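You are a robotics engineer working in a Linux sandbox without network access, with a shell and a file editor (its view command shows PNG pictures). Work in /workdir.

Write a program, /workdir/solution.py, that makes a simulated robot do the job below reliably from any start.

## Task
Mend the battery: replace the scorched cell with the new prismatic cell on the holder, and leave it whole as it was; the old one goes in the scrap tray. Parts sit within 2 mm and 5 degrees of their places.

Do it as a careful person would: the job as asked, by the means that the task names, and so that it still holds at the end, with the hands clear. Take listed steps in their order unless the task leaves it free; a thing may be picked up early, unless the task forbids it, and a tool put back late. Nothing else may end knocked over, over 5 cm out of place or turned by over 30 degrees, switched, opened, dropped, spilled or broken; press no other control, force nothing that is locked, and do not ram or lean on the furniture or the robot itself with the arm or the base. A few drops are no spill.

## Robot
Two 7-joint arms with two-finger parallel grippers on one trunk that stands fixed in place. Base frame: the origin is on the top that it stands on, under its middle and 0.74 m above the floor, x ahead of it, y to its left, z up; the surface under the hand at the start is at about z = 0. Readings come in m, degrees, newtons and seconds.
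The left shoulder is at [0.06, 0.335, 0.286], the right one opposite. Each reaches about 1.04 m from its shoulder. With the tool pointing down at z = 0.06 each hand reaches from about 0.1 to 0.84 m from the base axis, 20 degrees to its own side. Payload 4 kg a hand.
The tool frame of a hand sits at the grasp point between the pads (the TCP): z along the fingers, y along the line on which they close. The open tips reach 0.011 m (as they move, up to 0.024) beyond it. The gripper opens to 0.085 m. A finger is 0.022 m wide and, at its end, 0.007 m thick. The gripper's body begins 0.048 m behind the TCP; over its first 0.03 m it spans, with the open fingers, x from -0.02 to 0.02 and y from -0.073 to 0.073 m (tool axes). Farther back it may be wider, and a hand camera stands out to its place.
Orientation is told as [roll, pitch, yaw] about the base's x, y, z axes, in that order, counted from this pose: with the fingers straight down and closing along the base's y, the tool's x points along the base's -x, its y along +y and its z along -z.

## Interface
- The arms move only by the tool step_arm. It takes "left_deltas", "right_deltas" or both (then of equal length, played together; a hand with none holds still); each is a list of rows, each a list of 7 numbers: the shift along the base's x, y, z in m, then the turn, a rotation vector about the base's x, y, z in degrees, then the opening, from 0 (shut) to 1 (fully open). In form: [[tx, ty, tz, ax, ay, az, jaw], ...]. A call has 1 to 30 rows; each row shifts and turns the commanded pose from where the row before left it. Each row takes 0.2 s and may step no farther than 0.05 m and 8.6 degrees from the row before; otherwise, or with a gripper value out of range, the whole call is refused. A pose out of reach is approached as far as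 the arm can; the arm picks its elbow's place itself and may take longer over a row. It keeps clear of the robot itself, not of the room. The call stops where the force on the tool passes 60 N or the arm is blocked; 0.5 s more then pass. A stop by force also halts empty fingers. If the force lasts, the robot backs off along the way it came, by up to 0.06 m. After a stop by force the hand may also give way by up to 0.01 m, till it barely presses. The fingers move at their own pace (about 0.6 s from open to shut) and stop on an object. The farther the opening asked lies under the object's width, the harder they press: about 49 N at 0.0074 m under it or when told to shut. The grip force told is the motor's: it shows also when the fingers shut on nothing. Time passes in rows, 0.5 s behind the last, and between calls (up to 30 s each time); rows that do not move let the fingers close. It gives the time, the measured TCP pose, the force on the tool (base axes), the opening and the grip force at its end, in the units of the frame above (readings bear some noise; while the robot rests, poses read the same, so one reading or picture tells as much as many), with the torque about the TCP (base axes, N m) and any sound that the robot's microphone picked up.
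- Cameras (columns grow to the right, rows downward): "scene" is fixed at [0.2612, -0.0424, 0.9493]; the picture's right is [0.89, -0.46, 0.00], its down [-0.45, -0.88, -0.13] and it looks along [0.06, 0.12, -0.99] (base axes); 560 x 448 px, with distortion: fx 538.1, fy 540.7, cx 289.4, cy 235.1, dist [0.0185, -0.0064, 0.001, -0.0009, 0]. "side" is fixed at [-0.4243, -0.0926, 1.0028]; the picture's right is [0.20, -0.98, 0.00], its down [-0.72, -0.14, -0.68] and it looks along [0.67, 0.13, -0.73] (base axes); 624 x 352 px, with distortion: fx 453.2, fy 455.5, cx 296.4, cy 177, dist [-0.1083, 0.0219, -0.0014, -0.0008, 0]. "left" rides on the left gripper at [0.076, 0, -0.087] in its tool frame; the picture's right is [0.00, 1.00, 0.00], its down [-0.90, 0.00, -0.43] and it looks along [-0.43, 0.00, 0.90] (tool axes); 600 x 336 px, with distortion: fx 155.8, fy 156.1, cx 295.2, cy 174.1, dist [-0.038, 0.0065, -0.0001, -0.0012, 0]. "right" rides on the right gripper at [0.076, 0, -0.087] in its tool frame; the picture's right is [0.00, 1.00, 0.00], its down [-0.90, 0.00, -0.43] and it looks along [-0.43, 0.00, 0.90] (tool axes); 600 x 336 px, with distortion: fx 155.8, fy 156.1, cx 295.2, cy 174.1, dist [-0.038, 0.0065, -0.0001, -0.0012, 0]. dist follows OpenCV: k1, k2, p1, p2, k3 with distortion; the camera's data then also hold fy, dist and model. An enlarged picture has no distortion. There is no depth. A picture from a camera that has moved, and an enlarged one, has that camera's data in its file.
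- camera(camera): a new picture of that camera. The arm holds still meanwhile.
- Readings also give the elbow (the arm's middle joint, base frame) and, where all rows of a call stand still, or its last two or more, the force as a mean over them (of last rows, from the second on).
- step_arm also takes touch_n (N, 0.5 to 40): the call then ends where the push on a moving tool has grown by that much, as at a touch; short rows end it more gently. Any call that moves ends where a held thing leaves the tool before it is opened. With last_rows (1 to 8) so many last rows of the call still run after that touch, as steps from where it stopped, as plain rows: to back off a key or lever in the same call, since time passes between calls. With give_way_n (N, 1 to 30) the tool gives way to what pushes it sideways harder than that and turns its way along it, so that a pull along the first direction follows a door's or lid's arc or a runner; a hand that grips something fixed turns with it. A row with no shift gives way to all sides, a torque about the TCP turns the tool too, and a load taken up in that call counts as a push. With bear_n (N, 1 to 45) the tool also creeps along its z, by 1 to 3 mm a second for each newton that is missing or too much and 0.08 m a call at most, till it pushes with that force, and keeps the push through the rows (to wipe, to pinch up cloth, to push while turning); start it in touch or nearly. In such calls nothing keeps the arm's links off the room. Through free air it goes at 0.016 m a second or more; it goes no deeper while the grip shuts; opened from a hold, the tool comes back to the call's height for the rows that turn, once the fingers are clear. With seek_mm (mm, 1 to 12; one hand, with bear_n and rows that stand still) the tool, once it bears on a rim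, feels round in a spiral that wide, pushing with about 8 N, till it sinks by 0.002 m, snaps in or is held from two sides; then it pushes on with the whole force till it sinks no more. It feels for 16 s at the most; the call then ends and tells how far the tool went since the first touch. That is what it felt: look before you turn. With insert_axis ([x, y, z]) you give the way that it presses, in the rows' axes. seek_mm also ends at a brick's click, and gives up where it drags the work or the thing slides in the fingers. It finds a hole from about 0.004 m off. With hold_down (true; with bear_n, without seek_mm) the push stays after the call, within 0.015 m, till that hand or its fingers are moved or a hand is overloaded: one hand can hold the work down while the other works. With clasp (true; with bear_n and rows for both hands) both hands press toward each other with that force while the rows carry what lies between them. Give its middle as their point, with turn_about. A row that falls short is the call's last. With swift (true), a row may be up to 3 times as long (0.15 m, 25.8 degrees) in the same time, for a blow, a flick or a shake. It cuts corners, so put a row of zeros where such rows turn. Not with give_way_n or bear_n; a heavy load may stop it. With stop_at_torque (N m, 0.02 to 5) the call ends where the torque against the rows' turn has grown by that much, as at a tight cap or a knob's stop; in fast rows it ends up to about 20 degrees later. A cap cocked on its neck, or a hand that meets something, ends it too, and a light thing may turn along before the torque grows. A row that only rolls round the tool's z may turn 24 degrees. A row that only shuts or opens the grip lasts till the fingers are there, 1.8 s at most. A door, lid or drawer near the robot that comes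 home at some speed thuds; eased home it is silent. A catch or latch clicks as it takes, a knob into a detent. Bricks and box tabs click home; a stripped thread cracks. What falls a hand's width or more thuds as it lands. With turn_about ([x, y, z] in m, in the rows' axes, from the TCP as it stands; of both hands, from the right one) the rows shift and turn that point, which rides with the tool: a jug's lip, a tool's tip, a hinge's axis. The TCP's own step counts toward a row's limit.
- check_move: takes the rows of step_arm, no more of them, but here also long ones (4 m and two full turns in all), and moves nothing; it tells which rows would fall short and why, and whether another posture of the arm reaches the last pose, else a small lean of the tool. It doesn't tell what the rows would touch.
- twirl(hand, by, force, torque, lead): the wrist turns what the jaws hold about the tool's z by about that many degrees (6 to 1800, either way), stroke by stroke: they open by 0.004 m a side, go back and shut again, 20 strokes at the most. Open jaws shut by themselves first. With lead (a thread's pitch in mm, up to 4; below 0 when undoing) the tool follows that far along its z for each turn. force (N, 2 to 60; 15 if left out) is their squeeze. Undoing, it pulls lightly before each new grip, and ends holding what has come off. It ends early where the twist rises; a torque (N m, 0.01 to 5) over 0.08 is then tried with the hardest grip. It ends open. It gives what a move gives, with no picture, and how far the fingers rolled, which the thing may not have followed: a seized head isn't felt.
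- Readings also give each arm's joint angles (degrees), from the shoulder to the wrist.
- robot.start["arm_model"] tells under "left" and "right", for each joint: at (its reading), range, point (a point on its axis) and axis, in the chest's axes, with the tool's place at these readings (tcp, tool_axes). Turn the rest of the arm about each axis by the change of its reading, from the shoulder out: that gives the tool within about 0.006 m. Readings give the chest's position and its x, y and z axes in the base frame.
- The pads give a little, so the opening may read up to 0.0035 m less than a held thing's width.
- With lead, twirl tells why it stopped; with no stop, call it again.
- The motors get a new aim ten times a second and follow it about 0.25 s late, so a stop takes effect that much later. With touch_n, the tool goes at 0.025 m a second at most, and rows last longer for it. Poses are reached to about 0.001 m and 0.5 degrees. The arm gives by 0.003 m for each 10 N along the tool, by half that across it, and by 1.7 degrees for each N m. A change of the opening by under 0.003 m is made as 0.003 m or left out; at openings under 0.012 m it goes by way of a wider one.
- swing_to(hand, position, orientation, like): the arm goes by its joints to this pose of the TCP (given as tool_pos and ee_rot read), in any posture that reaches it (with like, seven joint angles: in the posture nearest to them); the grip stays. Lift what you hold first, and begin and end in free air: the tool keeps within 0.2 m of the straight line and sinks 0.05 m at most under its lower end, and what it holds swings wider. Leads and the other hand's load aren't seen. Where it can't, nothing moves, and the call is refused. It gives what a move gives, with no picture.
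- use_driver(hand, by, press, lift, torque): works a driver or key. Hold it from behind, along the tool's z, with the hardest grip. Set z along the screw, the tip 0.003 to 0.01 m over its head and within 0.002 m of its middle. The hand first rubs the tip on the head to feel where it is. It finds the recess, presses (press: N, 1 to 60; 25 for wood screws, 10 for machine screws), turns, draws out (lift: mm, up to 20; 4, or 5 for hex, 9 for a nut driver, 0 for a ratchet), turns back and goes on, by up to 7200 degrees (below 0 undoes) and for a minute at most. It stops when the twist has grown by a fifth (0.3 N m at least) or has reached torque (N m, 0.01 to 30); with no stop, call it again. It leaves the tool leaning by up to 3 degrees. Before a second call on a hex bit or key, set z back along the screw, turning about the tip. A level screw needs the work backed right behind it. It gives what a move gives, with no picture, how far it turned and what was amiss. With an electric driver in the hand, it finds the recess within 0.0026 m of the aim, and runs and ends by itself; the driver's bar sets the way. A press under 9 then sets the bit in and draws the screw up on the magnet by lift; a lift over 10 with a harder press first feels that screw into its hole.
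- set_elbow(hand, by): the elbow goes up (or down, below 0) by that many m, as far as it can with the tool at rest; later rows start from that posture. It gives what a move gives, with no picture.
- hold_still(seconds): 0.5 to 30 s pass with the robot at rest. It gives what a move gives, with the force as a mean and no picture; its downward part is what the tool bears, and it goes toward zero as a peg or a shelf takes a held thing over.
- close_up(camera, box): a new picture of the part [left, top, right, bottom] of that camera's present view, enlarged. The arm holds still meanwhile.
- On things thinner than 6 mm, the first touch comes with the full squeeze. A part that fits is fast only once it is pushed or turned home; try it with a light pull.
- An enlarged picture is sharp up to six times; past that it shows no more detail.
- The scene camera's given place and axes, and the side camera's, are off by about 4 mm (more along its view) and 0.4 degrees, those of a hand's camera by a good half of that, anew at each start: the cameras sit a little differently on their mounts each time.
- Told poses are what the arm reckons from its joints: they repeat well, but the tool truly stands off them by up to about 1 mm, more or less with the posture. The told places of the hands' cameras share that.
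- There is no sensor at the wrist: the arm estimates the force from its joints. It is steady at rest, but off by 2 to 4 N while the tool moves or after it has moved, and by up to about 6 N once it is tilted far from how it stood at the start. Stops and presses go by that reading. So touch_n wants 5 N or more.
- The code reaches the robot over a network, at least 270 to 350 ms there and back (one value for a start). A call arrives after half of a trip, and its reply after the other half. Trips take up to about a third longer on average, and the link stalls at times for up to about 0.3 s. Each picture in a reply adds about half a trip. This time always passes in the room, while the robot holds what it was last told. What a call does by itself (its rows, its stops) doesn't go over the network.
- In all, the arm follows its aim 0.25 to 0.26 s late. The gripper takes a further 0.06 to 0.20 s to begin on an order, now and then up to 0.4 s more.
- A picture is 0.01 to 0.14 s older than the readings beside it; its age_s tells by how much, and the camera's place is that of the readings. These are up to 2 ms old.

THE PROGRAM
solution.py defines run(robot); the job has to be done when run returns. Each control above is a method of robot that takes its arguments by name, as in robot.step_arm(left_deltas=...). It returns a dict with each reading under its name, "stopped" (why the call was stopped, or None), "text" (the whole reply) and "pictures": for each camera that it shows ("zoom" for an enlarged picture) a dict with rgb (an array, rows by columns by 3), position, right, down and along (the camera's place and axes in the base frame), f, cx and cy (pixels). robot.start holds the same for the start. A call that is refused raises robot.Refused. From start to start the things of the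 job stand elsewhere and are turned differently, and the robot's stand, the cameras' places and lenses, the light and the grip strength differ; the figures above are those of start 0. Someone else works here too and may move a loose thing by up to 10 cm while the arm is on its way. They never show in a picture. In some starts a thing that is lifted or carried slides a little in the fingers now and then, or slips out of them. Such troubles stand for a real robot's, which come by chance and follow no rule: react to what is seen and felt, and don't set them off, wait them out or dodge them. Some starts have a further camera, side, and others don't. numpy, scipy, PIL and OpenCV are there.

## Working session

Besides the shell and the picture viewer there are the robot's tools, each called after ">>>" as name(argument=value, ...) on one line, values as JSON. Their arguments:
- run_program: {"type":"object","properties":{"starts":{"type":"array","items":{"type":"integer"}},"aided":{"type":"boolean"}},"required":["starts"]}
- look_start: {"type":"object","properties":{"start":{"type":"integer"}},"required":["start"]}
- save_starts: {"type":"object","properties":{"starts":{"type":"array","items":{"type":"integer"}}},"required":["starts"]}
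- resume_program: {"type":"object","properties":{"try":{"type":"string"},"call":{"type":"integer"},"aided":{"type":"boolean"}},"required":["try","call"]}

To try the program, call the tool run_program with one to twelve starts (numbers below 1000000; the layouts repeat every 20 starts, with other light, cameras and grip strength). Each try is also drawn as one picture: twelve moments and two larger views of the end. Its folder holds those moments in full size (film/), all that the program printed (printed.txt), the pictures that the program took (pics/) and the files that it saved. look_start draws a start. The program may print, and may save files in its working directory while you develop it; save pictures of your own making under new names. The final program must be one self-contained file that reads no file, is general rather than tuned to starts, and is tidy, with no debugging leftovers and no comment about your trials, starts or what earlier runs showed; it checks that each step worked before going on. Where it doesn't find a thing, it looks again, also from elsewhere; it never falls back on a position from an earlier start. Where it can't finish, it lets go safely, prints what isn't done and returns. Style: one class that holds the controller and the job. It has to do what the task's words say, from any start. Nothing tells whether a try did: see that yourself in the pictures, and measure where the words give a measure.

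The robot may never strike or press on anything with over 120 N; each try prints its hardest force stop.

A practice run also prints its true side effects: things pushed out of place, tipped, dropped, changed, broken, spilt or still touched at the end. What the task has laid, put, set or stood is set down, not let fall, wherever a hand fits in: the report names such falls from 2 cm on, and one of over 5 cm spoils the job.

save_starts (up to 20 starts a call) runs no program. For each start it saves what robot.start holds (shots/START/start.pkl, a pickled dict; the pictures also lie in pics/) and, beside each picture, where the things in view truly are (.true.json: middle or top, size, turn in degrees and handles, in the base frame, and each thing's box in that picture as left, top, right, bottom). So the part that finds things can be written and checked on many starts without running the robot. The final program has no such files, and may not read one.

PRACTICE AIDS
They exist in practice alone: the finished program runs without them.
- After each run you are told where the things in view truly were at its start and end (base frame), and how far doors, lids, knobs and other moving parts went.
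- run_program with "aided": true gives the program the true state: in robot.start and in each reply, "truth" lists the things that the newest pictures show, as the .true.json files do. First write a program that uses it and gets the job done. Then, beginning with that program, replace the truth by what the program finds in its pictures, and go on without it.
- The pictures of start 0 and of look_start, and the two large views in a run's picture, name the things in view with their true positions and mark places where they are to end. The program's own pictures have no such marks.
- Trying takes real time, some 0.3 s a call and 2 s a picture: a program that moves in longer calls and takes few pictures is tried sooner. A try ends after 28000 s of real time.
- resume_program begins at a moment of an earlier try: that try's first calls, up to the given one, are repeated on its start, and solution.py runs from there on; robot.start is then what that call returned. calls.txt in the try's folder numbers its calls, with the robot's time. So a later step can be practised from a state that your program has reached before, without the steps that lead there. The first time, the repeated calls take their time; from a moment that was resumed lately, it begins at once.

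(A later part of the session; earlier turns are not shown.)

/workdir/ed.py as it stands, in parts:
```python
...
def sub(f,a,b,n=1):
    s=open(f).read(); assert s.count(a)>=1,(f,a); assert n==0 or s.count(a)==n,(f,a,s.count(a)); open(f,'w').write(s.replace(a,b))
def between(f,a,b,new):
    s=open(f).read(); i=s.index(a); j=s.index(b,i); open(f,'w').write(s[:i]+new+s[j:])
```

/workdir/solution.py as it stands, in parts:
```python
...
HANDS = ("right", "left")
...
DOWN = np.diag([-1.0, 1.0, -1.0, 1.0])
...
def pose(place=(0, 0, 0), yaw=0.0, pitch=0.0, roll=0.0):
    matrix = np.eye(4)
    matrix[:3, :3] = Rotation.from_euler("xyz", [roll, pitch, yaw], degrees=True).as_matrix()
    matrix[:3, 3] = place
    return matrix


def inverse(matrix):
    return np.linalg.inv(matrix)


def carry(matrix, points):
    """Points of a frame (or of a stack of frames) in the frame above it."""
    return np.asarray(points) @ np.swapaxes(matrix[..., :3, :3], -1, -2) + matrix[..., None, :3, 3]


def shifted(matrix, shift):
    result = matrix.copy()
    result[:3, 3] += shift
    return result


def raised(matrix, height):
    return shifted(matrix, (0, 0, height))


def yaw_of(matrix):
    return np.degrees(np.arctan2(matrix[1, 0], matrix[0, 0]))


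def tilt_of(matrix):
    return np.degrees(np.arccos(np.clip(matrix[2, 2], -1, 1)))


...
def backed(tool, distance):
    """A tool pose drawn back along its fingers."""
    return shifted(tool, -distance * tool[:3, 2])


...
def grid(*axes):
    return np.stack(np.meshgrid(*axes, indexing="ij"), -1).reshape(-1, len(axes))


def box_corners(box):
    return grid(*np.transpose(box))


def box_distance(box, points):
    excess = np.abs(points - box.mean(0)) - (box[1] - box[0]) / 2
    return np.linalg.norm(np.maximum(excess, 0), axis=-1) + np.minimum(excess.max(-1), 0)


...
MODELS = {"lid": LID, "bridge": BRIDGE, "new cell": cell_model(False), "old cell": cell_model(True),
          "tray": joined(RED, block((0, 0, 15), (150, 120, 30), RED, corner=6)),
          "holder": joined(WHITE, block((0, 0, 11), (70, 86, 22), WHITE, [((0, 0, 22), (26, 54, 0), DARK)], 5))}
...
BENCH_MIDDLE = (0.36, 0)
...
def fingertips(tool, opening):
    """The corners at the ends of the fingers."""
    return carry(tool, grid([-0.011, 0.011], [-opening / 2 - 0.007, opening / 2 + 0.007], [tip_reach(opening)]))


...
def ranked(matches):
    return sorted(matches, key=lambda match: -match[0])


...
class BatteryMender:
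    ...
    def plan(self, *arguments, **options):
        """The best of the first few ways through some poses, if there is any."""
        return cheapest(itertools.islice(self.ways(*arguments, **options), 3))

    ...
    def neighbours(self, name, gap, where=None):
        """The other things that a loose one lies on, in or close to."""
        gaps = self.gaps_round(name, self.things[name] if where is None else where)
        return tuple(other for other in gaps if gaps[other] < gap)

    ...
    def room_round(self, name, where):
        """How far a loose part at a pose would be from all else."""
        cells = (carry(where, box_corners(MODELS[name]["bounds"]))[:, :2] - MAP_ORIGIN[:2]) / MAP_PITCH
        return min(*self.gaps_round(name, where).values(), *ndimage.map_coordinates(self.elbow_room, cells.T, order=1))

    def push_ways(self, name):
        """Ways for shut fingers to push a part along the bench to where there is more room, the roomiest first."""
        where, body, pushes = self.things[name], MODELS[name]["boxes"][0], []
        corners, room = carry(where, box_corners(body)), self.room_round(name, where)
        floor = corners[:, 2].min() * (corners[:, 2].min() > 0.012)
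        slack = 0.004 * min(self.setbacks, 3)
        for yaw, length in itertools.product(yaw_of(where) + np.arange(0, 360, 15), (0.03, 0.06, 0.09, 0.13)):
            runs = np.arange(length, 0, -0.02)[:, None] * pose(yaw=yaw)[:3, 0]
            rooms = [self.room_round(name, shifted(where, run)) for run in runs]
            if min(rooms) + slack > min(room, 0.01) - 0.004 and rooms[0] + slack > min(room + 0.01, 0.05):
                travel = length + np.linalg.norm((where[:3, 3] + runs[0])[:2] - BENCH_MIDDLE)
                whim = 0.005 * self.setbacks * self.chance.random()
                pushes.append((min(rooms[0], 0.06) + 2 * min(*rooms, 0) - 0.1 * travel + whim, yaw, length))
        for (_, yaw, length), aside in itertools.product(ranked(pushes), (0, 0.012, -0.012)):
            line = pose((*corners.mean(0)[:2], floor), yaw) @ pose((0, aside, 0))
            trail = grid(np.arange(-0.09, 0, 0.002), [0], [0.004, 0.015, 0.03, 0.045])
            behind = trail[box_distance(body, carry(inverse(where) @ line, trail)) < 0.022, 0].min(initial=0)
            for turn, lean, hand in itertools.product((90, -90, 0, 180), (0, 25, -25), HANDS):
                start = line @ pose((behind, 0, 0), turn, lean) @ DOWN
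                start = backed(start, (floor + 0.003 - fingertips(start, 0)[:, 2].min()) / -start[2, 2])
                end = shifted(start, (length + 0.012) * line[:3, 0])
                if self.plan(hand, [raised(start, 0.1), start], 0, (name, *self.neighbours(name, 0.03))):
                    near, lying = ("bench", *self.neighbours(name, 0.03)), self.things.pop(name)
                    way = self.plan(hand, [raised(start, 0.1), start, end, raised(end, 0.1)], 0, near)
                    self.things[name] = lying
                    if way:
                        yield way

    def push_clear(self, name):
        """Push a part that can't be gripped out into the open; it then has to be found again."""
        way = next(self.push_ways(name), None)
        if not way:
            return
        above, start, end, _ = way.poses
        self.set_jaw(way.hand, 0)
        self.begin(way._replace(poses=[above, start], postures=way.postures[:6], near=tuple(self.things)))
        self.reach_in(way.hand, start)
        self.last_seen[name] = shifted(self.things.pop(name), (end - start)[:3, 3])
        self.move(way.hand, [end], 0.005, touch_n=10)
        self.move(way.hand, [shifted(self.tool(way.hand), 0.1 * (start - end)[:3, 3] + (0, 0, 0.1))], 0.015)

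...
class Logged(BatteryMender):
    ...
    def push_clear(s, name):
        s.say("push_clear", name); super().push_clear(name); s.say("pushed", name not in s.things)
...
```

```bash
cd /workdir && cat src/b_core.py; cat drytight.py; cat build.sh
```

```text
# ------------------------------------------------------------------------- controller and job
class Setback(Exception):
    """A step did not go as it should."""


Way = collections.namedtuple("Way", "cost hand poses postures opening near load")
Grip = collections.namedtuple("Grip", "tool held width opening cost")


def top_grips(name, fitted):
    """Grips on the handle or the upper end of an upright part; their tool poses are in the part's frame."""
    height, width, opening = WORK_GRIPS[name]
    leans = (0, 15, -15, 30, -30) + (45, -45, 60, -60) * (not fitted)
    for lean, flip in itertools.product((0, 12, -12) if fitted and "cell" in name else leans, (pose(), FLIP)):
        tool = flip @ pose((0, 0, height), pitch=lean) @ DOWN
        if "cell" not in name:
            tool = raised(tool, MODELS[name]["boxes"][0, 1, 2] + 0.002 - fingertips(tool, width)[:, 2].min())
        yield Grip(tool, inverse(tool), width, opening, 1.2 * abs(lean))


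def handle_end_grips(name):
    """Slanting grips on the two ends of the lid's handle, by which the lid is turned upright from its side."""
    for lean, flip in itertools.product((45, -45, 35, -35, 55, -55) if name == "lid" else (), (pose(), FLIP)):
        tool = pose(roll=lean) @ flip @ pose(yaw=90) @ DOWN
        corner = min(fingertips(tool, 0.056), key=lambda point: point[2])
        tool = shifted(tool, (0, -corner[1], LID["boxes"][0, 1, 2] + 0.001 - corner[2]))
        yield Grip(tool, inverse(tool), 0.056, 0.072, 60 + abs(abs(lean) - 45))


def side_grips(name, where):
    """Grips across the body of a part, however it lies: at its middle or near an end, deep or by the fingertips.

    A finger on the open side of the lid needs a corner, where it meets the rims of two walls.
    """
    body = MODELS[name]["boxes"][0]
    sizes, corners = body[1] - body[0], carry(where, box_corners(MODELS[name]["bounds"]))
    for axis, side in itertools.product(np.flatnonzero((sizes > 0.01) & (sizes < 0.07)), (1, -1)):
        across, width = side * where[:3, axis], sizes[axis]
        on_rim = name == "lid" and axis == 2
        if abs(across[2]) > (0.5 if on_rim else 0.7) or (on_rim and abs(where[2, 1]) < 0.7):
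            continue
        ahead = np.cross(across, (0, 0, 1)) / np.linalg.norm(across[:2])
        ends = np.diag(sizes / 2 - 0.014)[(sizes > 0.04) & (np.arange(3) != axis)]
        offsets = np.array([(0.054, 0, 0), (-0.054, 0, 0)]) if on_rim else (np.zeros(3), *ends, *-ends)
        for offset, lean in itertools.product(offsets, (0, 20, -20, 35, -35, 50, -50) + (62, -62) * (name != "lid")):
            frame = pose(carry(where, body + offset).mean(0))
            frame[:3, :3] = np.c_[ahead, across, np.cross(ahead, across)]
            deep = frame @ pose(pitch=lean) @ DOWN
            deep = backed(deep, max(-carry(inverse(deep), corners)[:, 2].min() - 0.028, 0))
            deep = raised(deep, max(0.003 - fingertips(deep, width)[:, 2].min(), 0))
            depths = np.arange(0.004, 0.05, 0.002)
            pads = carry(inverse(where) @ deep, grid([0], [0], tip_reach(width) - depths))
            depths = depths[box_distance(body, pads) < 0]
            for back in [0] * len(depths[:1]) + [depth - 0.015 for depth in depths[-1:] if depth > 0.021]:
                tool, cost = inverse(where) @ backed(deep, back), 80 + abs(lean) + 800 * (np.linalg.norm(offset) + back)
                yield Grip(tool, inverse(tool), width, min(width + 0.016, FULL_OPENING), cost)


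def scooping_grips(name, where):
    """Grips on a bridge that lies aslant on its back: the closing fingers stand it up on its lower long edge."""
    if name != "bridge" or where[2, 2] > 0 or abs(where[2, 1]) < 0.45:
        return
    middle = carry(where, BRIDGE["boxes"][0]).mean(0)
    floor = max(carry(where, box_corners(BRIDGE["boxes"][0]))[:, 2].min(), 0) * (middle[2] > 0.022)
    frame = pose((*middle[:2], floor), yaw_of(where))
    on_edge = frame @ stood(name, [(0, np.copysign(90, where[2, 1]))])[0]
    for lean, flip in itertools.product((0, 15, -15), (pose(), FLIP)):
        tool = frame @ flip @ pose(pitch=lean) @ DOWN
        tool = backed(tool, (floor + 0.0015 - fingertips(tool, 0.043)[:, 2].min()) / -tool[2, 2])
        yield Grip(inverse(where) @ tool, inverse(tool) @ on_edge, 0.02, 0.064, 80 + 2 * abs(lean))


def cheapest(ways):
    return min((way for way in ways if way), key=lambda way: way.cost, default=None)


class BatteryMender:
    def __init__(self, robot):
        self.robot = robot
        self.state = dict(robot.start)
        self.lenses = robot.start["pictures"]
        self.arms = {hand: arm_model(robot.start, hand) for hand in HANDS}
        self.waypoints = {hand: self.make_waypoints(self.arms[hand]) for hand in HANDS}
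        self.eyes = {hand: (np.array(HAND_EYE), self.lens_axes(self.lenses[hand]) @ self.tool(hand)[:3, :3])
                     for hand in HANDS}
        self.jaw = dict.fromkeys(HANDS, 1.0)
        self.load = dict.fromkeys(HANDS)
        self.holder = None
        self.hold_exit = None
        self.setbacks = 0
        self.chance = np.random.default_rng(0)
        self.sounds = []
        self.nudge = np.zeros(3)
        self.last_seen = {}
        self.fallen = set()
        self.tried = []
        self.cell_is_tight = False
        self.things = {}
        self.fitted = {"lid", "bridge"}
        self.pocket = None
        self.models = {}
        self.seats = {"lid": LID_SEAT, "bridge": BRIDGE_SEAT}
        self.room = None
        self.bench = None
        self.elbow_room = None

    # ---- readings
    def tool(self, hand):
        return pose(self.state[hand + "_tool_pos"], *self.state[hand + "_ee_rot"][::-1]) @ DOWN

    def joints(self, hand):
        return np.array([self.state[hand + "_joint angles"]], float)

    def opening(self, hand):
        return self.state[hand + "_opening"]

    def upward_force(self, hand):
        return self.state[hand + "_force"][2]

    def heard(self, sound):
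        return any(sound in line for line in self.sounds)

    def call(self, control, **arguments):
        try:
            self.state.update(getattr(self.robot, control)(**arguments))
        except self.robot.Refused as refusal:
            raise Setback(f"{control} was refused: {refusal}") from refusal
        self.sounds += [line for line in self.state["text"].splitlines() if line.startswith("heard")]
        return self.state["stopped"]

    # ---- what is in the way
    def model(self, name):
        """The model of a part, or of the battery with what is now fitted to it."""
        if name != "battery":
            return MODELS[name]
        key = (self.pocket, *sorted(self.fitted))
        if key not in self.models:
            cells = [(MODELS["new cell"], seat) for index, seat in enumerate(POCKETS)
                     if index != self.pocket and "lid" not in self.fitted]
            parts = [(MODELS[part], self.seats[part]) for part in self.fitted
                     if part == "lid" or "lid" not in self.fitted]
            self.models[key] = joined(WHITE, CASE, *cells, *parts)
        return self.models[key]

    def tool_balls(self, opening, load):
        """The balls on a load, if any, and on a hand, in the tool frame."""
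        if not load:
            return hand_balls(opening)
        extra = load_balls(self.model(load[0]))
        return np.vstack([np.c_[carry(load[1], extra[:, :3]), extra[:, 3]], hand_balls(opening)])

    def balls(self, hand, joints=None, opening=None, load=None):
        """The balls on an arm; left out, its posture, opening and load are the present ones."""
        if opening is None:
            opening, load = self.opening(hand), self.load[hand]
        joints = self.joints(hand) if joints is None else joints
        return arm_balls(self.arms[hand], joints, self.tool_balls(opening, load))

    def gaps_to_things(self, centres, radii, near, on_robot):
        """For balls, of which the last so many are on the robot and the rest on a load, the gaps to all but the arms.

        What is named in near may be all but touched by the robot, and met by the load.
        """
        leeway = np.where(np.arange(centres.shape[1])[::-1] < on_robot, 0.004, 1.0)
        gaps = np.minimum(centres[..., 2] + leeway * bool(near), self.room_distance(centres))
        for box in MAST_BOXES:
            gaps = np.minimum(gaps, box_distance(box, centres) - 0.004)
        for name, where in self.things.items():
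            local, model = carry(inverse(where), centres), self.model(name)
            distances = box_distance(model["bounds"], local)
            close = distances < radii + 0.03
            solids = model.get("solids", model["boxes"])
            distances[close] = np.min([box_distance(box, local[close]) for box in solids], axis=0)
            gaps = np.minimum(gaps, distances + leeway * (name in near))
        return gaps - radii

    def clearance(self, hand, balls, other_arm, near=()):
        """For each posture and ball of an arm its gap to the room, the things and the robot."""
        gaps = self.gaps_to_things(balls[..., :3], balls[..., 3], near, HAND_BALL_COUNT + LINK_BALL_COUNT)
        body = np.vstack([MAST_BALLS, self.arms[OTHER[hand]]["foot"], other_arm])
        gaps = np.minimum(gaps, ball_gaps(balls, body) - 0.004)
        wrist = slice(2 - LINK_BALL_COUNT)
        gaps[:, wrist] = np.minimum(gaps[:, wrist], ball_gaps(balls[:, wrist], self.arms[hand]["foot"]) - 0.004)
        return gaps

    def room_distance(self, points):
        if self.room is None:
            return np.maximum(points[..., 2] - SURVEY_FLOOR, 0.22 - points[..., 0])
        cells = np.moveaxis((points - MAP_ORIGIN) / MAP_PITCH, -1, 0)
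        return ndimage.map_coordinates(self.room, cells, order=1, mode="nearest")

    def is_clear(self, hand, joints):
        """Whether a run of postures keeps well clear, or at least as clear as its ends are."""
        gaps = self.clearance(hand, self.balls(hand, joints), self.balls(OTHER[hand])[0]).min(1)
        steps = np.arange(len(gaps))
        wanted = np.minimum(TRAVEL_GAP, np.minimum(gaps[0] + 0.0005 * steps, gaps[-1] + 0.0005 * steps[::-1]))
        return np.all(gaps > wanted - 0.002)

    # ---- planning
    @staticmethod
    def make_waypoints(arm):
        joints = some_postures(arm, 700, 55)
        tools = forward(arm, joints)[0]
        level = np.array([pose(tool[:3, 3], yaw_of(tool @ DOWN)) @ DOWN for tool in tools])
        joints, usable = solve(arm, joints, level, 8)
        return joints[usable & (tools[:, 2, 3] > 0.22) & (tools[:, 2, 3] < 0.52)]

    def ways(self, hand, poses, opening, near=(), load=None, other_arm=NO_BALLS):
        """The ways in which an arm can lead its tool through some poses, the likely best first."""
        arm, path = self.arms[hand], line_through(poses)
        spans = np.linalg.norm(carry(path, [(0, 0, -0.31)])[:, 0] - arm["points"][1], axis=1)
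        if spans.min() < 0.24 or spans.max() > 0.73:
            return
        balls = self.tool_balls(opening, load)
        if self.gaps_to_things(carry(path, balls[:, :3]), balls[:, 3], near, HAND_BALL_COUNT).min() < WORK_GAP:
            return
        seeds = some_postures(arm, 600, 100)
        misses = np.linalg.norm((forward(arm, seeds)[0] - poses[0])[:, :3, [0, 3]] * (0.15, 1), axis=(1, 2))
        joints, usable = solve(arm, np.vstack([self.joints(hand), seeds[np.argsort(misses)[:40]]]), poses[0], 14)
        if not usable.any():
            return
        postures, usable = follow(arm, joints[usable], path)
        postures = postures[usable]
        slack = np.minimum(postures - arm["range"][:, 0], arm["range"][:, 1] - postures).min((1, 2))
        elbows = forward(arm, postures[:, 0])[1][:, 3, 2]
        costs = (0.15 * np.linalg.norm((postures[:, 0] - self.joints(hand)) * JOINT_WEIGHTS, axis=1)
                 + 2 * np.maximum(20 - slack, 0) + 100 * np.maximum(0.6 - elbows, 0))
        tried, whim = [], 20 * min(self.setbacks, 3) * self.chance.random()
        for index in np.argsort(costs):
            if any(np.abs(postures[index, 0] - other).max() < 12 for other in tried):
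                continue
            tried.append(postures[index, 0])
            gaps = self.clearance(hand, self.balls(hand, postures[index], opening, load), other_arm, near)
            if gaps[:, :-LINK_BALL_COUNT].min() < WORK_GAP:
                return
            if gaps.min() > WORK_GAP:
                cost = costs[index] + whim + 3000 * max(0.012 - gaps.min(), 0)
                yield Way(cost, hand, poses, postures[index], opening, near, load)

    def plan(self, *arguments, **options):
        """The best of the first few ways through some poses, if there is any."""
        return cheapest(itertools.islice(self.ways(*arguments, **options), 3))

    def route(self, hand, goal):
        """Postures by which an arm gets to a goal on straight lines in joint space, if there are any."""
        ends, arm = np.vstack([self.joints(hand), goal]), self.arms[hand]
        nearby = self.chance.normal(ends[:, None], 8 / JOINT_WEIGHTS, (2, 50, 7)).reshape(-1, 7)
        nearby = nearby[np.all((nearby > arm["range"][:, 0] + 5) & (nearby < arm["range"][:, 1] - 5), axis=1)]
        waypoints = np.vstack([self.waypoints[hand], nearby[(nearby[:, 3] > 22) & (np.abs(nearby[:, 5]) > 12)]])
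        free = self.clearance(hand, self.balls(hand, waypoints), self.balls(OTHER[hand])[0]).min(1) > TRAVEL_GAP
        nodes = np.vstack([ends, waypoints[free]])
        lengths = cdist(nodes * JOINT_WEIGHTS, nodes * JOINT_WEIGHTS)
        costs, checked = lengths + 0.002 * lengths ** 2 + 25, set()
        for _ in range(900):
            before = dijkstra(costs, indices=1, return_predecessors=True)[1]
            if before[0] < 0:
                break
            chain = [0]
            while chain[-1] != 1:
                chain.append(before[chain[-1]])
            for leg in set(zip(chain, chain[1:])) - checked:
                if not self.is_clear(hand, beads(*nodes[list(leg)], int(lengths[leg] / 2) + 2)):
                    costs[leg] = costs[leg[::-1]] = 0
                    break
                checked.add(leg)
            else:
                return nodes[chain]
        return None

    # ---- moving
    def rows(self, hand, rows, **options):
        """Send rows of shifts and turns; tells why they were stopped, if they were."""
        rows = [[*map(float, row), self.jaw[hand]] for row in rows]
        for first in range(0, len(rows), 30):
            stopped = self.call("step_arm", **{hand + "_deltas": rows[first:first + 30]}, **options)
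            self.check_load(hand)
            if stopped:
                return stopped
        return None

    def move(self, hand, poses, stride=0.03, **options):
        """Lead the tool in straight lines through some poses."""
        path = line_through([self.tool(hand), *poses], stride, 7.0)
        steps = [[*(b[:3, 3] - a[:3, 3]), *turn_between(a, b)] for a, b in zip(path, path[1:])]
        stopped = self.rows(hand, steps + [np.zeros(6)] * ("touch_n" not in options), **options)
        if stopped and "touch_n" not in options:
            raise Setback(f"the {hand} arm was stopped: {stopped}")
        if not stopped and apart(self.tool(hand), poses[-1])[0] > 0.02:
            raise Setback(f"the {hand} arm fell short")
        return stopped

    def settle_at(self, hand, target):
        """Move to a pose and take out what is left of the error."""
        for _ in range(3):
            self.move(hand, [target], 0.02)
            distance, angle = apart(self.tool(hand), target)
            if distance < 0.0004 and angle < 0.3:
                return

    def set_jaw(self, hand, opening):
        self.jaw[hand] = min(opening / FULL_OPENING, 1.0)
        self.call("step_arm", **{hand + "_deltas": [[0, 0, 0, 0, 0, 0, self.jaw[hand]]] * 2})

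    def swing(self, hand, nodes):
        """Go by the joints, in hops short enough to stay on the checked route; tells whether none was refused."""
        for first, second in zip(nodes, nodes[1:]):
            hops = beads(first, second, int(np.abs((second - first) * JOINT_WEIGHTS).max() / 30) + 2)[1:]
            for joints, tool in zip(hops, forward(self.arms[hand], hops)[0]):
                angles = Rotation.from_matrix((tool @ DOWN)[:3, :3]).as_euler("xyz", degrees=True)
                try:
                    stopped = self.call("swing_to", hand=hand, position=tool[:3, 3].tolist(),
                                        orientation=angles.tolist(), like=joints.tolist())
                except Setback:
                    return False
                self.check_load(hand)
                if stopped:
                    raise Setback(f"the {hand} arm was stopped: {stopped}")
        return True

    def make_way(self, hand, balls, gap=0.05):
        """Take an arm away from where the other one is going to be; tells whether it could."""
        balls, waypoints = balls.reshape(-1, 4), self.waypoints[hand]
        if hand == self.holder or ball_gaps(self.balls(hand), balls).min() > gap:
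            return True
        own, tools = self.balls(hand, waypoints), forward(self.arms[hand], waypoints)[0]
        free = self.clearance(hand, own, self.balls(OTHER[hand])[0]).min(1) > TRAVEL_GAP
        room = ball_gaps(own[:, ::3], balls[::3]).min(1)
        costs = np.linalg.norm((waypoints - self.joints(hand)) * JOINT_WEIGHTS, axis=1) - 1500 * np.minimum(room, 0.2)
        costs += 2000 * (np.maximum(0.1 - tools[:, 0, 3], 0) + np.maximum(0.1 - SIDES[hand] * tools[:, 1, 3], 0))
        best = np.where(free, costs, np.inf).argmin()
        posture = waypoints[best]
        return self.travel(hand, tools[best], posture, lambda joints: np.abs(joints - posture).max() < 25)

    def travel(self, hand, target, posture, will_do):
        """Bring the tool to a target, straight if that ends in a posture that will do; tells whether it could."""
        now = self.tool(hand)
        for height in (max(now[2, 3], target[2, 3]), 0.22, 0.3, 0.38):
            corners = [raised(end, max(height - end[2, 3], 0)) for end in (now, target)] + [target]
            postures, usable = follow(self.arms[hand], self.joints(hand), line_through([now, *corners]))
            if usable[0] and will_do(postures[0, -1]) and self.is_clear(hand, postures[0]):
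                self.move(hand, corners)
                if will_do(self.joints(hand)[0]):
                    return True
                break
        nodes = self.route(hand, posture)
        if nodes is None or not self.swing(hand, nodes):
            return False
        self.move(hand, [target])
        return True

    def get_to(self, way):
        """Bring the tool to the first pose of a way, in a posture that gets through the rest; tells if it could."""
        hand, path = way.hand, line_through(way.poses)
        passage = self.balls(hand, np.vstack([way.postures[::2], beads(self.joints(hand)[0], way.postures[0], 6)]))
        if not self.make_way(OTHER[hand], passage):
            self.make_way(hand, self.balls(OTHER[hand]), np.inf)
            self.make_way(OTHER[hand], passage)

        def will_do(joints):
            run, usable = follow(self.arms[hand], joints[None], path)
            balls = self.balls(hand, run[0], way.opening, way.load)
            gaps = self.clearance(hand, balls, self.balls(OTHER[hand])[0], way.near)
            return usable[0] and gaps.min() > WORK_GAP - 0.001

        if self.travel(hand, way.poses[0], way.postures[0], will_do):
            return True
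        self.make_way(OTHER[hand], passage, np.inf)
        return self.travel(hand, way.poses[0], way.postures[0], will_do)

    def begin(self, way):
        if not self.get_to(way):
            raise Setback(f"the {way.hand} arm finds no free way")

    def check_load(self, hand):
        if self.load[hand] and "left the tool" in (self.state["stopped"] or ""):
            self.set_jaw(hand, 0)
        if self.load[hand] and self.opening(hand) < 0.004:
            (name, held), self.load[hand] = self.load[hand], None
            self.last_seen[name] = self.tool(hand) @ held
            self.fallen.add(name)
            raise Setback(f"the {name} slipped out of the {hand} hand")

    # ---- seeing
    @staticmethod
    def lens_axes(picture):
        return np.array([picture["right"], picture["down"], picture["along"]], float)

    def view(self, camera, picture, show_load=False):
        """A picture with its camera's data, its colours and the depth at which the robot covers it."""
        eye, axes = np.array(picture["position"], float), self.lens_axes(picture)
        if camera in HANDS:
            tool = self.tool(camera)
            eye, axes = carry(tool, [self.eyes[camera][0]])[0], self.eyes[camera][1] @ tool[:3, :3].T
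        smooth = cv2.GaussianBlur(picture["rgb"].astype(np.float32), (0, 0), 0.7)
        view = {"eye": eye, "axes": axes, "focal": np.array([picture["f"], picture.get("fy", picture["f"])]),
                "centre": np.array([picture["cx"], picture["cy"]]), "dist": picture.get("dist", np.zeros(5)),
                "smooth": smooth, "labels": colour_labels(smooth), "cover": np.full(smooth.shape[:2], 9, np.float32)}
        balls = [MAST_BALLS] + [self.arms[hand]["foot"] for hand in HANDS]
        balls = np.vstack(balls + [self.balls(hand, opening=self.opening(hand))[0] for hand in HANDS])
        pixels, depths = project(view, balls[:, :3])
        for index in np.argsort(-depths):
            if depths[index] > balls[index, 3] + 0.015 and np.abs(pixels[index]).max() < 3000:
                size = view["focal"][0] * balls[index, 3] / depths[index]
                cv2.circle(view["cover"], np.rint(pixels[index]).astype(int).tolist(), int(size), depths[index], -1)
        for hand in HANDS:
            if self.load[hand] and not show_load:
                name, where = self.load[hand][0], self.tool(hand) @ self.load[hand][1]
                for box in MODELS[name]["boxes"]:
                    corners = carry(where, box_corners(box + [[-0.003], [0.003]]))
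                    if project(view, corners)[1].min() > 0.01:
                        cv2.fillConvexPoly(view["cover"], outline_in(view, corners), project(view, corners)[1].min())
        return view

    def picture(self, camera):
        self.call("camera", camera=camera)
        return self.view(camera, self.state["pictures"][camera])

    def close_up(self, hand, points, show_load=False):
        """An enlarged view of some points from a hand's camera."""
        lens, (eye, axes) = self.lenses[hand], self.eyes[hand]
        wide = {"eye": eye, "axes": axes, "focal": lens["f"], "centre": (lens["cx"], lens["cy"]), "dist": np.zeros(5)}
        pixels = project(wide, carry(inverse(self.tool(hand)), points))[0]
        size = np.array(lens["rgb"].shape[1::-1])
        low, high = np.clip(pixels.min(0), 0, size), np.clip(pixels.max(0), 0, size)
        half = size * min(max(*(high - low) / size, 0.2), 1) / 2
        middle = np.clip((low + high) / 2, half, size - half)
        self.call("close_up", camera=hand, box=np.r_[middle - half, middle + half].astype(int).tolist())
        return self.view(hand, self.state["pictures"]["zoom"], show_load)

    def calibrate(self, hand):
        """Find where a hand's camera truly sits, from its own fingers."""
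        views, openings = [], []
        for opening in (0.5 * FULL_OPENING, FULL_OPENING):
            self.set_jaw(hand, opening)
            pads = grid([0.011], [-opening / 2 - 0.02, opening / 2 + 0.02], [-0.025, 0.04])
            view = self.close_up(hand, carry(self.tool(hand), pads))
            views.append(dict(view, eye=self.eyes[hand][0], axes=self.eyes[hand][1]))
            openings.append(self.opening(hand))
        self.eyes[hand] = self.eyes[hand][0] + eye_error(views, openings), self.eyes[hand][1]

"""plan-only test: a part lies fallen close to something; can it be brought to its goal?"""
from dry import *
def trial(i,name,k,seed):
    rng=np.random.default_rng(seed)
    d=pickle.load(open(f'shots/{i}/map.pkl','rb')); r=Mock(i); r.q=d['q']; r.start.update(r.reply())
    m=Dry(r); m.things=d['things']; m.room=d['room'].astype(np.float32); m.elbow_room=d['elbow_room']; m.bench=d['elbow_room']>0; m.log=[]
    m.pocket=2; m.seats['old cell']=m.seats['new cell']=POCKETS[2]; m.things.pop('new cell')
    m.fitted={'old cell':set(),'new cell':set(),'bridge':{'new cell'},'lid':{'new cell','bridge'}}[name]
    rest=rests(name)[k]
    while True:
        p=(m.things['battery'][:2,3]+BENCH_MIDDLE)/2+rng.normal(0,.13,2); T=pose((*p,0),rng.uniform(0,360))@rest
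        P=carry(T,np.vstack([load_balls(MODELS[name])[:,:3]]))
        c=np.rint((P[:,:2]-MAP_ORIGIN[:2])/MAP_PITCH).astype(int)
        if (c<0).any() or (c>=MAP_SHAPE[:2]).any() or m.elbow_room[c[:,0],c[:,1]].min()<.005: continue
        m.things[name]=T
        if not m.neighbours(name,0.002) and m.room_round(name,T)<.012: break
    t=time.time(); b=io.StringIO()
    with contextlib.redirect_stdout(b): ok=m.attempt(m.scrap_old_cell) if name=='old cell' else m.attempt(m.fit,name)
    print('OK  ' if ok else 'FAIL',i,name,k,seed,'at %.2f %.2f'%tuple(p),m.neighbours(name,.03) if name in m.things else '','%.0fs cpu'%(time.time()-t),' '.join(m.log),'|',sorted(set(b.getvalue().splitlines())),flush=True)
    return m
if __name__=='__main__':
    S.ATTEMPTS=8
    name,k=sys.argv[1],int(sys.argv[2])
    for seed in range(int(sys.argv[3]),int(sys.argv[4])): trial(seed%20,name,k,seed)
cd /workdir; cat src/a_head.py src/b_core.py src/c_*.py $1 > solution.py 2>/dev/null; python3 -c "import solution"
```

```bash
cd /workdir && cat dry.py; cat src/x_res.py; cat src/x_log.py; cat src/x_drop.py; ls runs/036_start15* ; cat sm.sh
```

```text
"""dry run of the whole job on the kinematic stand-in, with perfect sight"""
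from mock import *
import sys,time,io,contextlib
from solution import *
class Dry(BatteryMender):
    def survey(s): pass
    def sight(s,h,n): return True
    def comes_off(s,h,r): return bool(s.holder) or 'cell' in s.load[h][0]
    def nudge_plan(s,h,n):
        r=super().nudge_plan(h,n); s.log.append('nudge%s'%r[0]); return r
    def look(s,h,n): return None
    def look_at_load(s,h): return True
    def find_scorched_cell(s):
        s.look_at_battery(); p=s.P; s.pocket,s.seats['old cell'],s.seats['new cell']=p,POCKETS[p],POCKETS[p]; s.fitted.add('old cell')
    def close_on(s,h,n,w):
        s.robot.width[h]=w; s.set_jaw(h,0); s.log.append('%s:%s%d'%(n,h[0],round(tilt_of(s.tool(h)@DOWN))))
    def lower(s,h,t,f): s.move(h,[t]); return 0
    def press(s,h,n): s.log.append('fit'); return True
    def find_again(s,n): s.things[n]=s.last_seen[n]; s.log.append('pushed(%.2f,%.2f)'%tuple(s.things[n][:2,3]))
    def set_down(s,w):
        s.log.append('set(%.2f,%.2f)'%tuple(w.poses[1][:2,3])); super().set_down(w)
S.ATTEMPTS=3
def dry(i,P,edit=None):
    d=pickle.load(open(f'shots/{i}/map.pkl','rb')); r=Mock(i); r.q=d['q']; r.start.update(r.reply())
    m=Dry(r); m.things=d['things']; m.room=d['room'].astype(np.float32); m.elbow_room=d['elbow_room']; m.bench=d['elbow_room']>0; m.P=P; m.log=[]
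    from dv import truth
    if abs((yaw_of(m.things['battery'])-truth(i)['battery case']['yaw']+180)%360-180)>90: m.things['battery']=m.things['battery']@FLIP
    if edit: edit(m)
    t=time.time(); b=io.StringIO()
    with contextlib.redirect_stdout(b): m.mend()
    L=b.getvalue().splitlines()
    print(i,P,'%.0fs cpu %.0fs %d calls %d sw'%(time.time()-t,r.t,r.n,r.swings),' '.join(m.log),'|',sorted(set(L[:-1])),L[-1][:40],flush=True)
    return m
if __name__=='__main__':
    for i in map(int,sys.argv[1:]): dry(i,2)

class Proxy:
    def __init__(s, robot, start): s.robot, s.start = robot, start
    def __getattr__(s, k): return getattr(s.robot, k)
def loads(f):
    L = []; f = open(f, "rb")
    while True:
        try: L.append(pickle.load(f))
        except EOFError: return L
def run(robot):
    name, n, first = open("/workdir/res.txt").read().split()
    d = "/workdir/runs/" + name + "/"
    start = pickle.load(open(d + "start.pkl", "rb")); pickle.dump(start, open("start.pkl", "wb"))
    m = Logged(Proxy(robot, start))
    st = [s for s in loads(d + "states.pkl") if s["n"] == int(n)][0]
    m.state.update(st.pop("state")); m.state.update(robot.start); vars(m).update(st); vars(m).update(pickle.load(open(d + "big.pkl", "rb")))
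    steps = [(m.take_off, "lid"), (m.take_off, "bridge"), (m.find_scorched_cell,), (m.scrap_old_cell,), (m.fit, "new cell"), (m.fit, "bridge"), (m.fit, "lid"), (m.clear_hands,)]
    try:
        a, b = map(int, first.split(":"))
        for step in steps[a:b]:
            if not m.attempt(*step): print("Not done", step); break
    except Exception: builtins.print(traceback.format_exc()); builtins.print(traceback.format_exc(), file=LOG, flush=True)


# ---- dev logging
import pickle, traceback, os, builtins
BIG = ("room", "bench", "elbow_room")
np.set_printoptions(precision=1, suppress=True, linewidth=200)
_fit = fit_edges
SH = []
LOG = open("log.txt", "w")
def fit_edges(*a, **k):
    r = _fit(*a, **k); SH.append(round(float(r[1]), 2)); return r
def print(*a):
    builtins.print(*a, file=LOG, flush=True); str(a[0]).startswith("Setback") or builtins.print(" ".join(map(str, a))[:90])

class Logged(BatteryMender):
    n = 0
    recent = []
    def say(s, *a): builtins.print("[%d %.0fs]" % (s.n, s.state["clock"]), *a, file=LOG, flush=True)
    def call(s, control, **k):
        s.n += 1
        r = super().call(control, **k)
        hd = [l for l in s.state["text"].splitlines() if l.startswith("heard")]
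        if (r and "as much as was asked" not in r) or hd: s.say("   ", control, "STOPPED:" if r else "", (r or "")[:110], hd)
        return r
    def close_up(s, *a, **k):
        s.lastview = super().close_up(*a, **k); s.recent.append(s.lastview); del s.recent[:-2]; return s.lastview
    def pack(s, v):
        v = dict(v); v["smooth"] = cv2.imencode(".jpg", v["smooth"].round().astype(np.uint8), [1, 97])[1]; del v["labels"]
        v["cover"] = cv2.imencode(".png", (v["cover"] * 5000).astype(np.uint16))[1]; return v
    def dump(s, kind, name, **k):
        with open("looks.pkl", "ab") as f:
            pickle.dump(dict(k, kind=kind, name=name, n=s.n, view=s.pack(s.lastview), fitted=set(s.fitted), pocket=s.pocket, seats=dict(s.seats), things=dict(s.things), truth=s.state.get("truth")), f)
    def err(s, name, T):
        best = None
        for t in s.state.get("truth") or []:
            if "centre" not in t or {"battery": "case", "new cell": "prismatic", "old cell": "scorched"}.get(name, name) not in t["name"] or (name == "battery" and "lid" in t["name"]): continue
            c = carry(T, (CASE if name == "battery" else MODELS[name])["bounds"]).mean(0); d = (c - t["centre"]) * 1000
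            sym = 180 if name in ("lid", "tray") or (name == "battery" and "lid" in s.fitted) else 360
            if best is None or np.linalg.norm(d) < best[0]:
                dy = (yaw_of(T) - t["yaw"] + sym / 2) % sym - sym / 2
                best = np.linalg.norm(d), "d%s yaw%.1f tilt%.1f/%.1f%s" % (d, dy, tilt_of(T), t.get("tilt", 0), " BAD" if np.linalg.norm(d[:2]) > 3.5 or abs(dy) > 2.5 and tilt_of(T) < 20 or abs(tilt_of(T) - t.get("tilt", 0)) > 5 else "")
    def measure_near(s, name, guess, view):
        SH.clear(); r = super().measure_near(name, guess, view); s.dump("look", name, guess=guess, lean=False, result=r)
        s.say("look", name, SH, "NONE " + str(s.err(name, guess)) if r is None else "moved %.1f %s" % (1000 * apart(guess, r)[0], s.err(name, r)))
        return r
    def inspect(s, name, guess):
        SH.clear(); s.recent.clear(); r = super().inspect(name, guess)
        if s.recent: s.dump("inspect", name, guess=guess, result=r, views=[s.pack(v) for v in s.recent])
        s.say("inspect", name, guess[:3, 3] * 1000, SH, "NONE " + str(s.err(name, guess)) if r is None else s.err(name, r))
        return r
    def push_clear(s, name):
        s.say("push_clear", name); super().push_clear(name); s.say("pushed", name not in s.things)
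    def look_at_load(s, h):
        SH.clear(); name, before = s.load[h]
        r = super().look_at_load(h); s.dump("load", name, tool=s.tool(h), held=before, result=s.load[h][1])
        s.say("load", h, name, SH, "" if r else "NONE", "slid", 1000 * (s.load[h][1] - before)[:3, 3], turn_between(before, s.load[h][1]), s.err(name, s.tool(h) @ s.load[h][1]))
        return r
    def close_on(s, h, name, w):
        try: super().close_on(h, name, w)
        finally: s.say("close", h, name, "%.1f" % (1000 * s.opening(h)), "lean %.0f" % tilt_of(s.tool(h) @ DOWN), np.array(s.state[h + "_force"]), s.state[h + "_finger_force"])
    def rows(s, h, rows, **k):
        try: return super().rows(h, rows, **k)
        finally:
            if len(rows) < 9 and np.abs(np.array(rows)[:, :2]).max() == 0 and s.load[h]:
                s.say("    z", h, "%.1f" % (1000 * s.tool(h)[2, 3]), np.array(s.state[h + "_force"]), np.array(s.state[OTHER[h] + "_force"]))
    def lower(s, h, t, f):
        r = super().lower(h, t, f); s.say("lower", h, s.load[h][0], "%.1f" % (1000 * r), 1000 * (s.tool(h) - t)[:2, 3], np.array(s.state[h + "_force"]), "at %.2f %.2f" % tuple(t[:2, 3])); return r
    def attempt(s, step, *a):
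        s.say("==", step.__name__, *a, {k: "%.3f %.3f %.0f" % (*v[:2, 3], yaw_of(v)) for k, v in s.things.items()} if step.__name__ == "take_off" and a == ("lid",) else "", s.pocket if step.__name__ == "scrap_old_cell" else "")
        return super().attempt(step, *a)
    def find_again(s, name, *a):
        try: super().find_again(name, *a)
        finally: s.say("find_again", name, "on seat" if name in s.fitted else name in s.things and (s.things[name][:3, 3] * 1000, round(tilt_of(s.things[name])), s.neighbours(name, 0.02), s.err(name, s.things[name])),
                       "TRUE", [(t["centre"], t["yaw"], t.get("tilt", 0)) for t in s.state.get("truth") or [] if "centre" in t and {"new cell": "prismatic", "old cell": "scorched"}.get(name, name) in t["name"]])
    def recover(s):
        if s.room is not None:
            if not os.path.exists("big.pkl"):
                pickle.dump({k: getattr(s, k) for k in BIG}, open("big.pkl", "wb"))
            with open("states.pkl", "ab") as f:
                pickle.dump({k: v for k, v in vars(s).items() if k not in BIG + ("robot", "state", "lastview", "models", "waypoints", "arms", "lenses")} | {"n": s.n, "state": {k: v for k, v in s.state.items() if k not in ("pictures", "arm_model")}}, f)
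        super().recover()
    def nudge_plan(s, *a):
        r = super().nudge_plan(*a); s.say("nudge", r[0] if r[0] is None else r[0] * (1000, 1000, 1)); return r

def run(robot):
    m = Logged(robot)
    pickle.dump(dict(robot.start), open("start.pkl", "wb"))
    try: m.mend()
    except Exception: builtins.print(traceback.format_exc()); builtins.print(traceback.format_exc(), file=LOG, flush=True)

class Dropper(Logged):
    """practice only: lets go of the load now and then, to test the recovery"""
    rate, left = 1 / 22, 3
    def due(s, h, seconds):
        if not hasattr(s, "dice"): s.dice = np.random.default_rng(int(1e4 * sum(s.robot.start["right_tool_pos"]) + s.robot.start["pictures"]["scene"]["rgb"].sum()) % 2**31)
        return s.load[h] and s.load[h][0] not in s.fitted and s.left > 0 and s.setbacks < 4 and s.dice.random() < seconds * s.rate
    def drop(s, h):
        s.left -= 1; name = s.load[h][0]
        s.say("DROP", name, "from", (s.tool(h) @ s.load[h][1])[:3, 3] * 1000)
        s.set_jaw(h, 0); s.check_load(h)
    def rows(s, h, rows, **k):
        if not k and len(rows) > 3 and np.abs(np.array(rows)[:, :3]).max() > 0.004 and s.due(h, 0.2 * len(rows)):
            n = s.dice.integers(1, min(len(rows), 26)); wide = min(s.opening(h) / FULL_OPENING + 0.3, 1)
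            R = [[*map(float, r), 0.0] for r in rows[:n]] + [[*map(float, r), wide] for r in rows[n:n + 2]] + [[0] * 6 + [wide]] * 2
            s.call("step_arm", **{h + "_deltas": R}); s.drop(h); return None
        return super().rows(h, rows, **k)
    def call(s, control, **k):
        r = super().call(control, **k)
        if control == "swing_to" and not r and s.due(k["hand"], 1.5):
            s.set_jaw(k["hand"], s.opening(k["hand"]) + 0.025); s.drop(k["hand"])
        return r
Logged_ = Logged
def run(robot):
    m = Dropper(robot)
    pickle.dump(dict(robot.start), open("start.pkl", "wb"))
    try: m.mend()
    except Exception: builtins.print(traceback.format_exc()); builtins.print(traceback.format_exc(), file=LOG, flush=True)
big.pkl
calls.txt
film
film.png
log.txt
looks.pkl
pics
printed.txt
solution.py
start.pkl
states.pkl
# summary of a run's logs
for d in runs/$1_start*; do echo "=== $d"; grep -E "Setback|BAD|NONE|STOPPED|find_again|nudge|Traceback|Error|DROP|Not done|mended|push" $d/log.txt | uniq -c | sed -E 's/^ +1 //; s/; the commanded pose is now the measured one//; s/array//' | cut -c1-${2:-210}; done
```

```bash
cd /workdir && grep -n "slipped\|Setback" runs/036_start15/printed.txt | head -30; sed -n 1,60p runs/036_start15/printed.txt | cut -c1-200
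```

```text
Not done: put the bridge back; put the lid back
```

```bash
cd /workdir && cp -r src old/src5 && cat > /tmp/e1.py <<'EOF'
from ed import *
between(W, '    def push_ways(self, name):', '    def push_clear(self, name):', '''    def finger_ways(self, name, frame, run, turns):
        """Ways for shut fingers, turned in a frame, to come down to its origin and go on from there by a run."""
        for turn, lean, hand in itertools.product(turns, (0, 25, -25), HANDS):
            start = frame @ pose(yaw=turn, pitch=lean) @ DOWN
            start = backed(start, (frame[2, 3] - fingertips(start, 0)[:, 2].min()) / -start[2, 2])
            end, near = shifted(start, run), self.neighbours(name, 0.03)
            if self.plan(hand, [raised(start, 0.1), start], 0, (name, *near)):
                lying = self.things.pop(name)
                way = self.plan(hand, [raised(start, 0.1), start, end, raised(end, 0.1)], 0, ("bench", *near))
                self.things[name] = lying
                if way:
                    yield way

    def tipping_ways(self, name):
        """Ways to press on a long edge of a bridge that balances on its handle, so that it comes to lie aslant."""
        where = self.things[name]
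        if name == "bridge" and tilt_of(where) > 170:
            for side in sorted((0.028, -0.028), key=lambda y: -self.room_round(name, where @ pose((0, y / 2, 0)))):
                frame = pose(carry(where, [(0, side, -0.005)])[0], yaw_of(where))
                yield from self.finger_ways(name, frame, (0, 0, -0.018), (0, 180))

    def push_ways(self, name):
        """Ways to push a part along the bench to where there is more room, the roomiest first."""
        where, body, pushes = self.things[name], MODELS[name]["boxes"][0], []
        corners, room = carry(where, box_corners(body)), self.room_round(name, where)
        floor = corners[:, 2].min() * (corners[:, 2].min() > 0.012)
        slack = 0.004 * min(self.setbacks, 3)
        for yaw, length in itertools.product(yaw_of(where) + np.arange(0, 360, 15), (0.03, 0.06, 0.09, 0.13)):
            runs = np.arange(length, 0, -0.02)[:, None] * pose(yaw=yaw)[:3, 0]
            rooms = [self.room_round(name, shifted(where, run)) for run in runs]
            if min(rooms) + slack > min(room, 0.01) - 0.004 and rooms[0] + slack > min(room + 0.01, 0.05):
                travel = length + np.linalg.norm((where[:3, 3] + runs[0])[:2] - BENCH_MIDDLE)
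                whim = 0.005 * self.setbacks * self.chance.random()
                pushes.append((min(rooms[0], 0.06) + 2 * min(*rooms, 0) - 0.1 * travel + whim, yaw, length))
        for (_, yaw, length), aside in itertools.product(ranked(pushes), (0, 0.012, -0.012)):
            line = pose((*corners.mean(0)[:2], floor), yaw) @ pose((0, aside, 0))
            trail = grid(np.arange(-0.09, 0, 0.002), [0], [0.004, 0.015, 0.03, 0.045])
            behind = trail[box_distance(body, carry(inverse(where) @ line, trail)) < 0.022, 0].min(initial=0)
            frame, run = line @ pose((behind, 0, 0.003)), (length + 0.012) * line[:3, 0]
            yield from self.finger_ways(name, frame, run, (90, -90, 0, 180))

''')
sub(W, '''        """Push a part that can't be gripped out into the open; it then has to be found again."""
        way = next(self.push_ways(name), None)
''', '''        """Tip a part that can't be gripped or push it out into the open; it then has to be found again."""
        way = next(itertools.chain(self.tipping_ways(name), self.push_ways(name)), None)
''')
EOF
cat ed.py; python3 /tmp/e1.py && sh build.sh && grep -n "def push_clear" -A14 solution.py; grep -n "slipped\|DROP\|push_clear\|find_again" runs/036_start15/log.txt | head -20 | cut -c1-220
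```

```text
H,C,L,W='src/a_head.py','src/b_core.py','src/c_look.py','src/c_work.py'
def sub(f,a,b,n=1):
    s=open(f).read(); assert s.count(a)>=1,(f,a); assert n==0 or s.count(a)==n,(f,a,s.count(a)); open(f,'w').write(s.replace(a,b))
def between(f,a,b,new):
    s=open(f).read(); i=s.index(a); j=s.index(b,i); open(f,'w').write(s[:i]+new+s[j:])
1932:    def push_clear(self, name):
1933-        """Tip a part that can't be gripped or push it out into the open; it then has to be found again."""
1934-        way = next(itertools.chain(self.tipping_ways(name), self.push_ways(name)), None)
1935-        if not way:
1936-            return
1937-        above, start, end, _ = way.poses
1938-        self.set_jaw(way.hand, 0)
1939-        self.begin(way._replace(poses=[above, start], postures=way.postures[:6], near=tuple(self.things)))
1940-        self.reach_in(way.hand, start)
1941-        self.last_seen[name] = shifted(self.things.pop(name), (end - start)[:3, 3])
1942-        self.move(way.hand, [end], 0.005, touch_n=10)
1943-        self.move(way.hand, [shifted(self.tool(way.hand), 0.1 * (start - end)[:3, 3] + (0, 0, 0.1))], 0.015)
1944-
1945-    def fit(self, name):
1946-        """Put a part on the battery, lined up by sight, and press it home."""
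20:Setback: the bridge slipped out of the left hand
22:[121 218s] find_again bridge (array([326.8, -41. ,  20.8]), 180, (), 'd[-0.2  1.   0.8] yaw0.1 tilt180.0/180.0') TRUE [([0.327, -0.042, 0.01], -96.0, 180)]
41:Setback: the new cell slipped out of the left hand
43:[188 346s] find_again new cell (array([138.7, -94.6,  -2.2]), 0, (), 'd[ 0.7  0.4 -2.2] yaw-1.1 tilt0.0/0.0') TRUE [([0.236, -0.098, 0.048], -77.0, 0), ([0.242, -0.126, 0.048], 103.0, 0), ([0.138, -0.095, 0.044], -107
60:[222 412s] push_clear bridge
64:[243 466s] find_again bridge (array([312.6, -13.6,  21.1]), 180, (), None) TRUE []
65:[243 466s] push_clear bridge
69:[267 527s] find_again bridge (array([301.9,   2.6,  21.5]), 180, (), 'd[-0.1 -0.4  1.5] yaw0.2 tilt180.0/180.0') TRUE [([0.302, 0.003, 0.01], -115.0, 180)]
70:[267 527s] push_clear bridge
74:[291 592s] find_again bridge (array([268.1,  10.5,  20.9]), 178, (), 'd[-0.2  0.5  0.9] yaw179.8 tilt178.1/180.0') TRUE [([0.268, 0.01, 0.01], -108.0, 180)]
75:[291 592s] push_clear bridge
79:[319 674s] find_again bridge (array([292.3,   2. ,  20.7]), 180, (), None) TRUE []
80:[319 674s] push_clear bridge
84:[338 729s] find_again bridge (array([228.2,   3.7,  21.2]), 180, (), None) TRUE []
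85:[338 729s] push_clear bridge
89:[358 792s] find_again bridge (array([252.3,   9.9,  20.9]), 180, (), 'd[-0.7 -0.1  0.9] yaw179.5 tilt180.0/180.0') TRUE [([0.253, 0.01, 0.01], -80.0, 180)]
90:[358 792s] push_clear bridge
94:[380 854s] find_again bridge (array([299.3,  -8.4,  21.4]), 179, ('battery',), 'd[0.4 0.4 1.4] yaw179.7 tilt179.1/180.0') TRUE [([0.299, -0.009, 0.01], -106.0, 180)]
95:[380 854s] push_clear bridge
99:[399 911s] find_again bridge (array([213.1,  16.3,  20.9]), 177, (), 'd[-0.4 -0.6  0.9] yaw-179.9 tilt177.3/180.0') TRUE [([0.214, 0.017, 0.01], -104.0, 180)]
```

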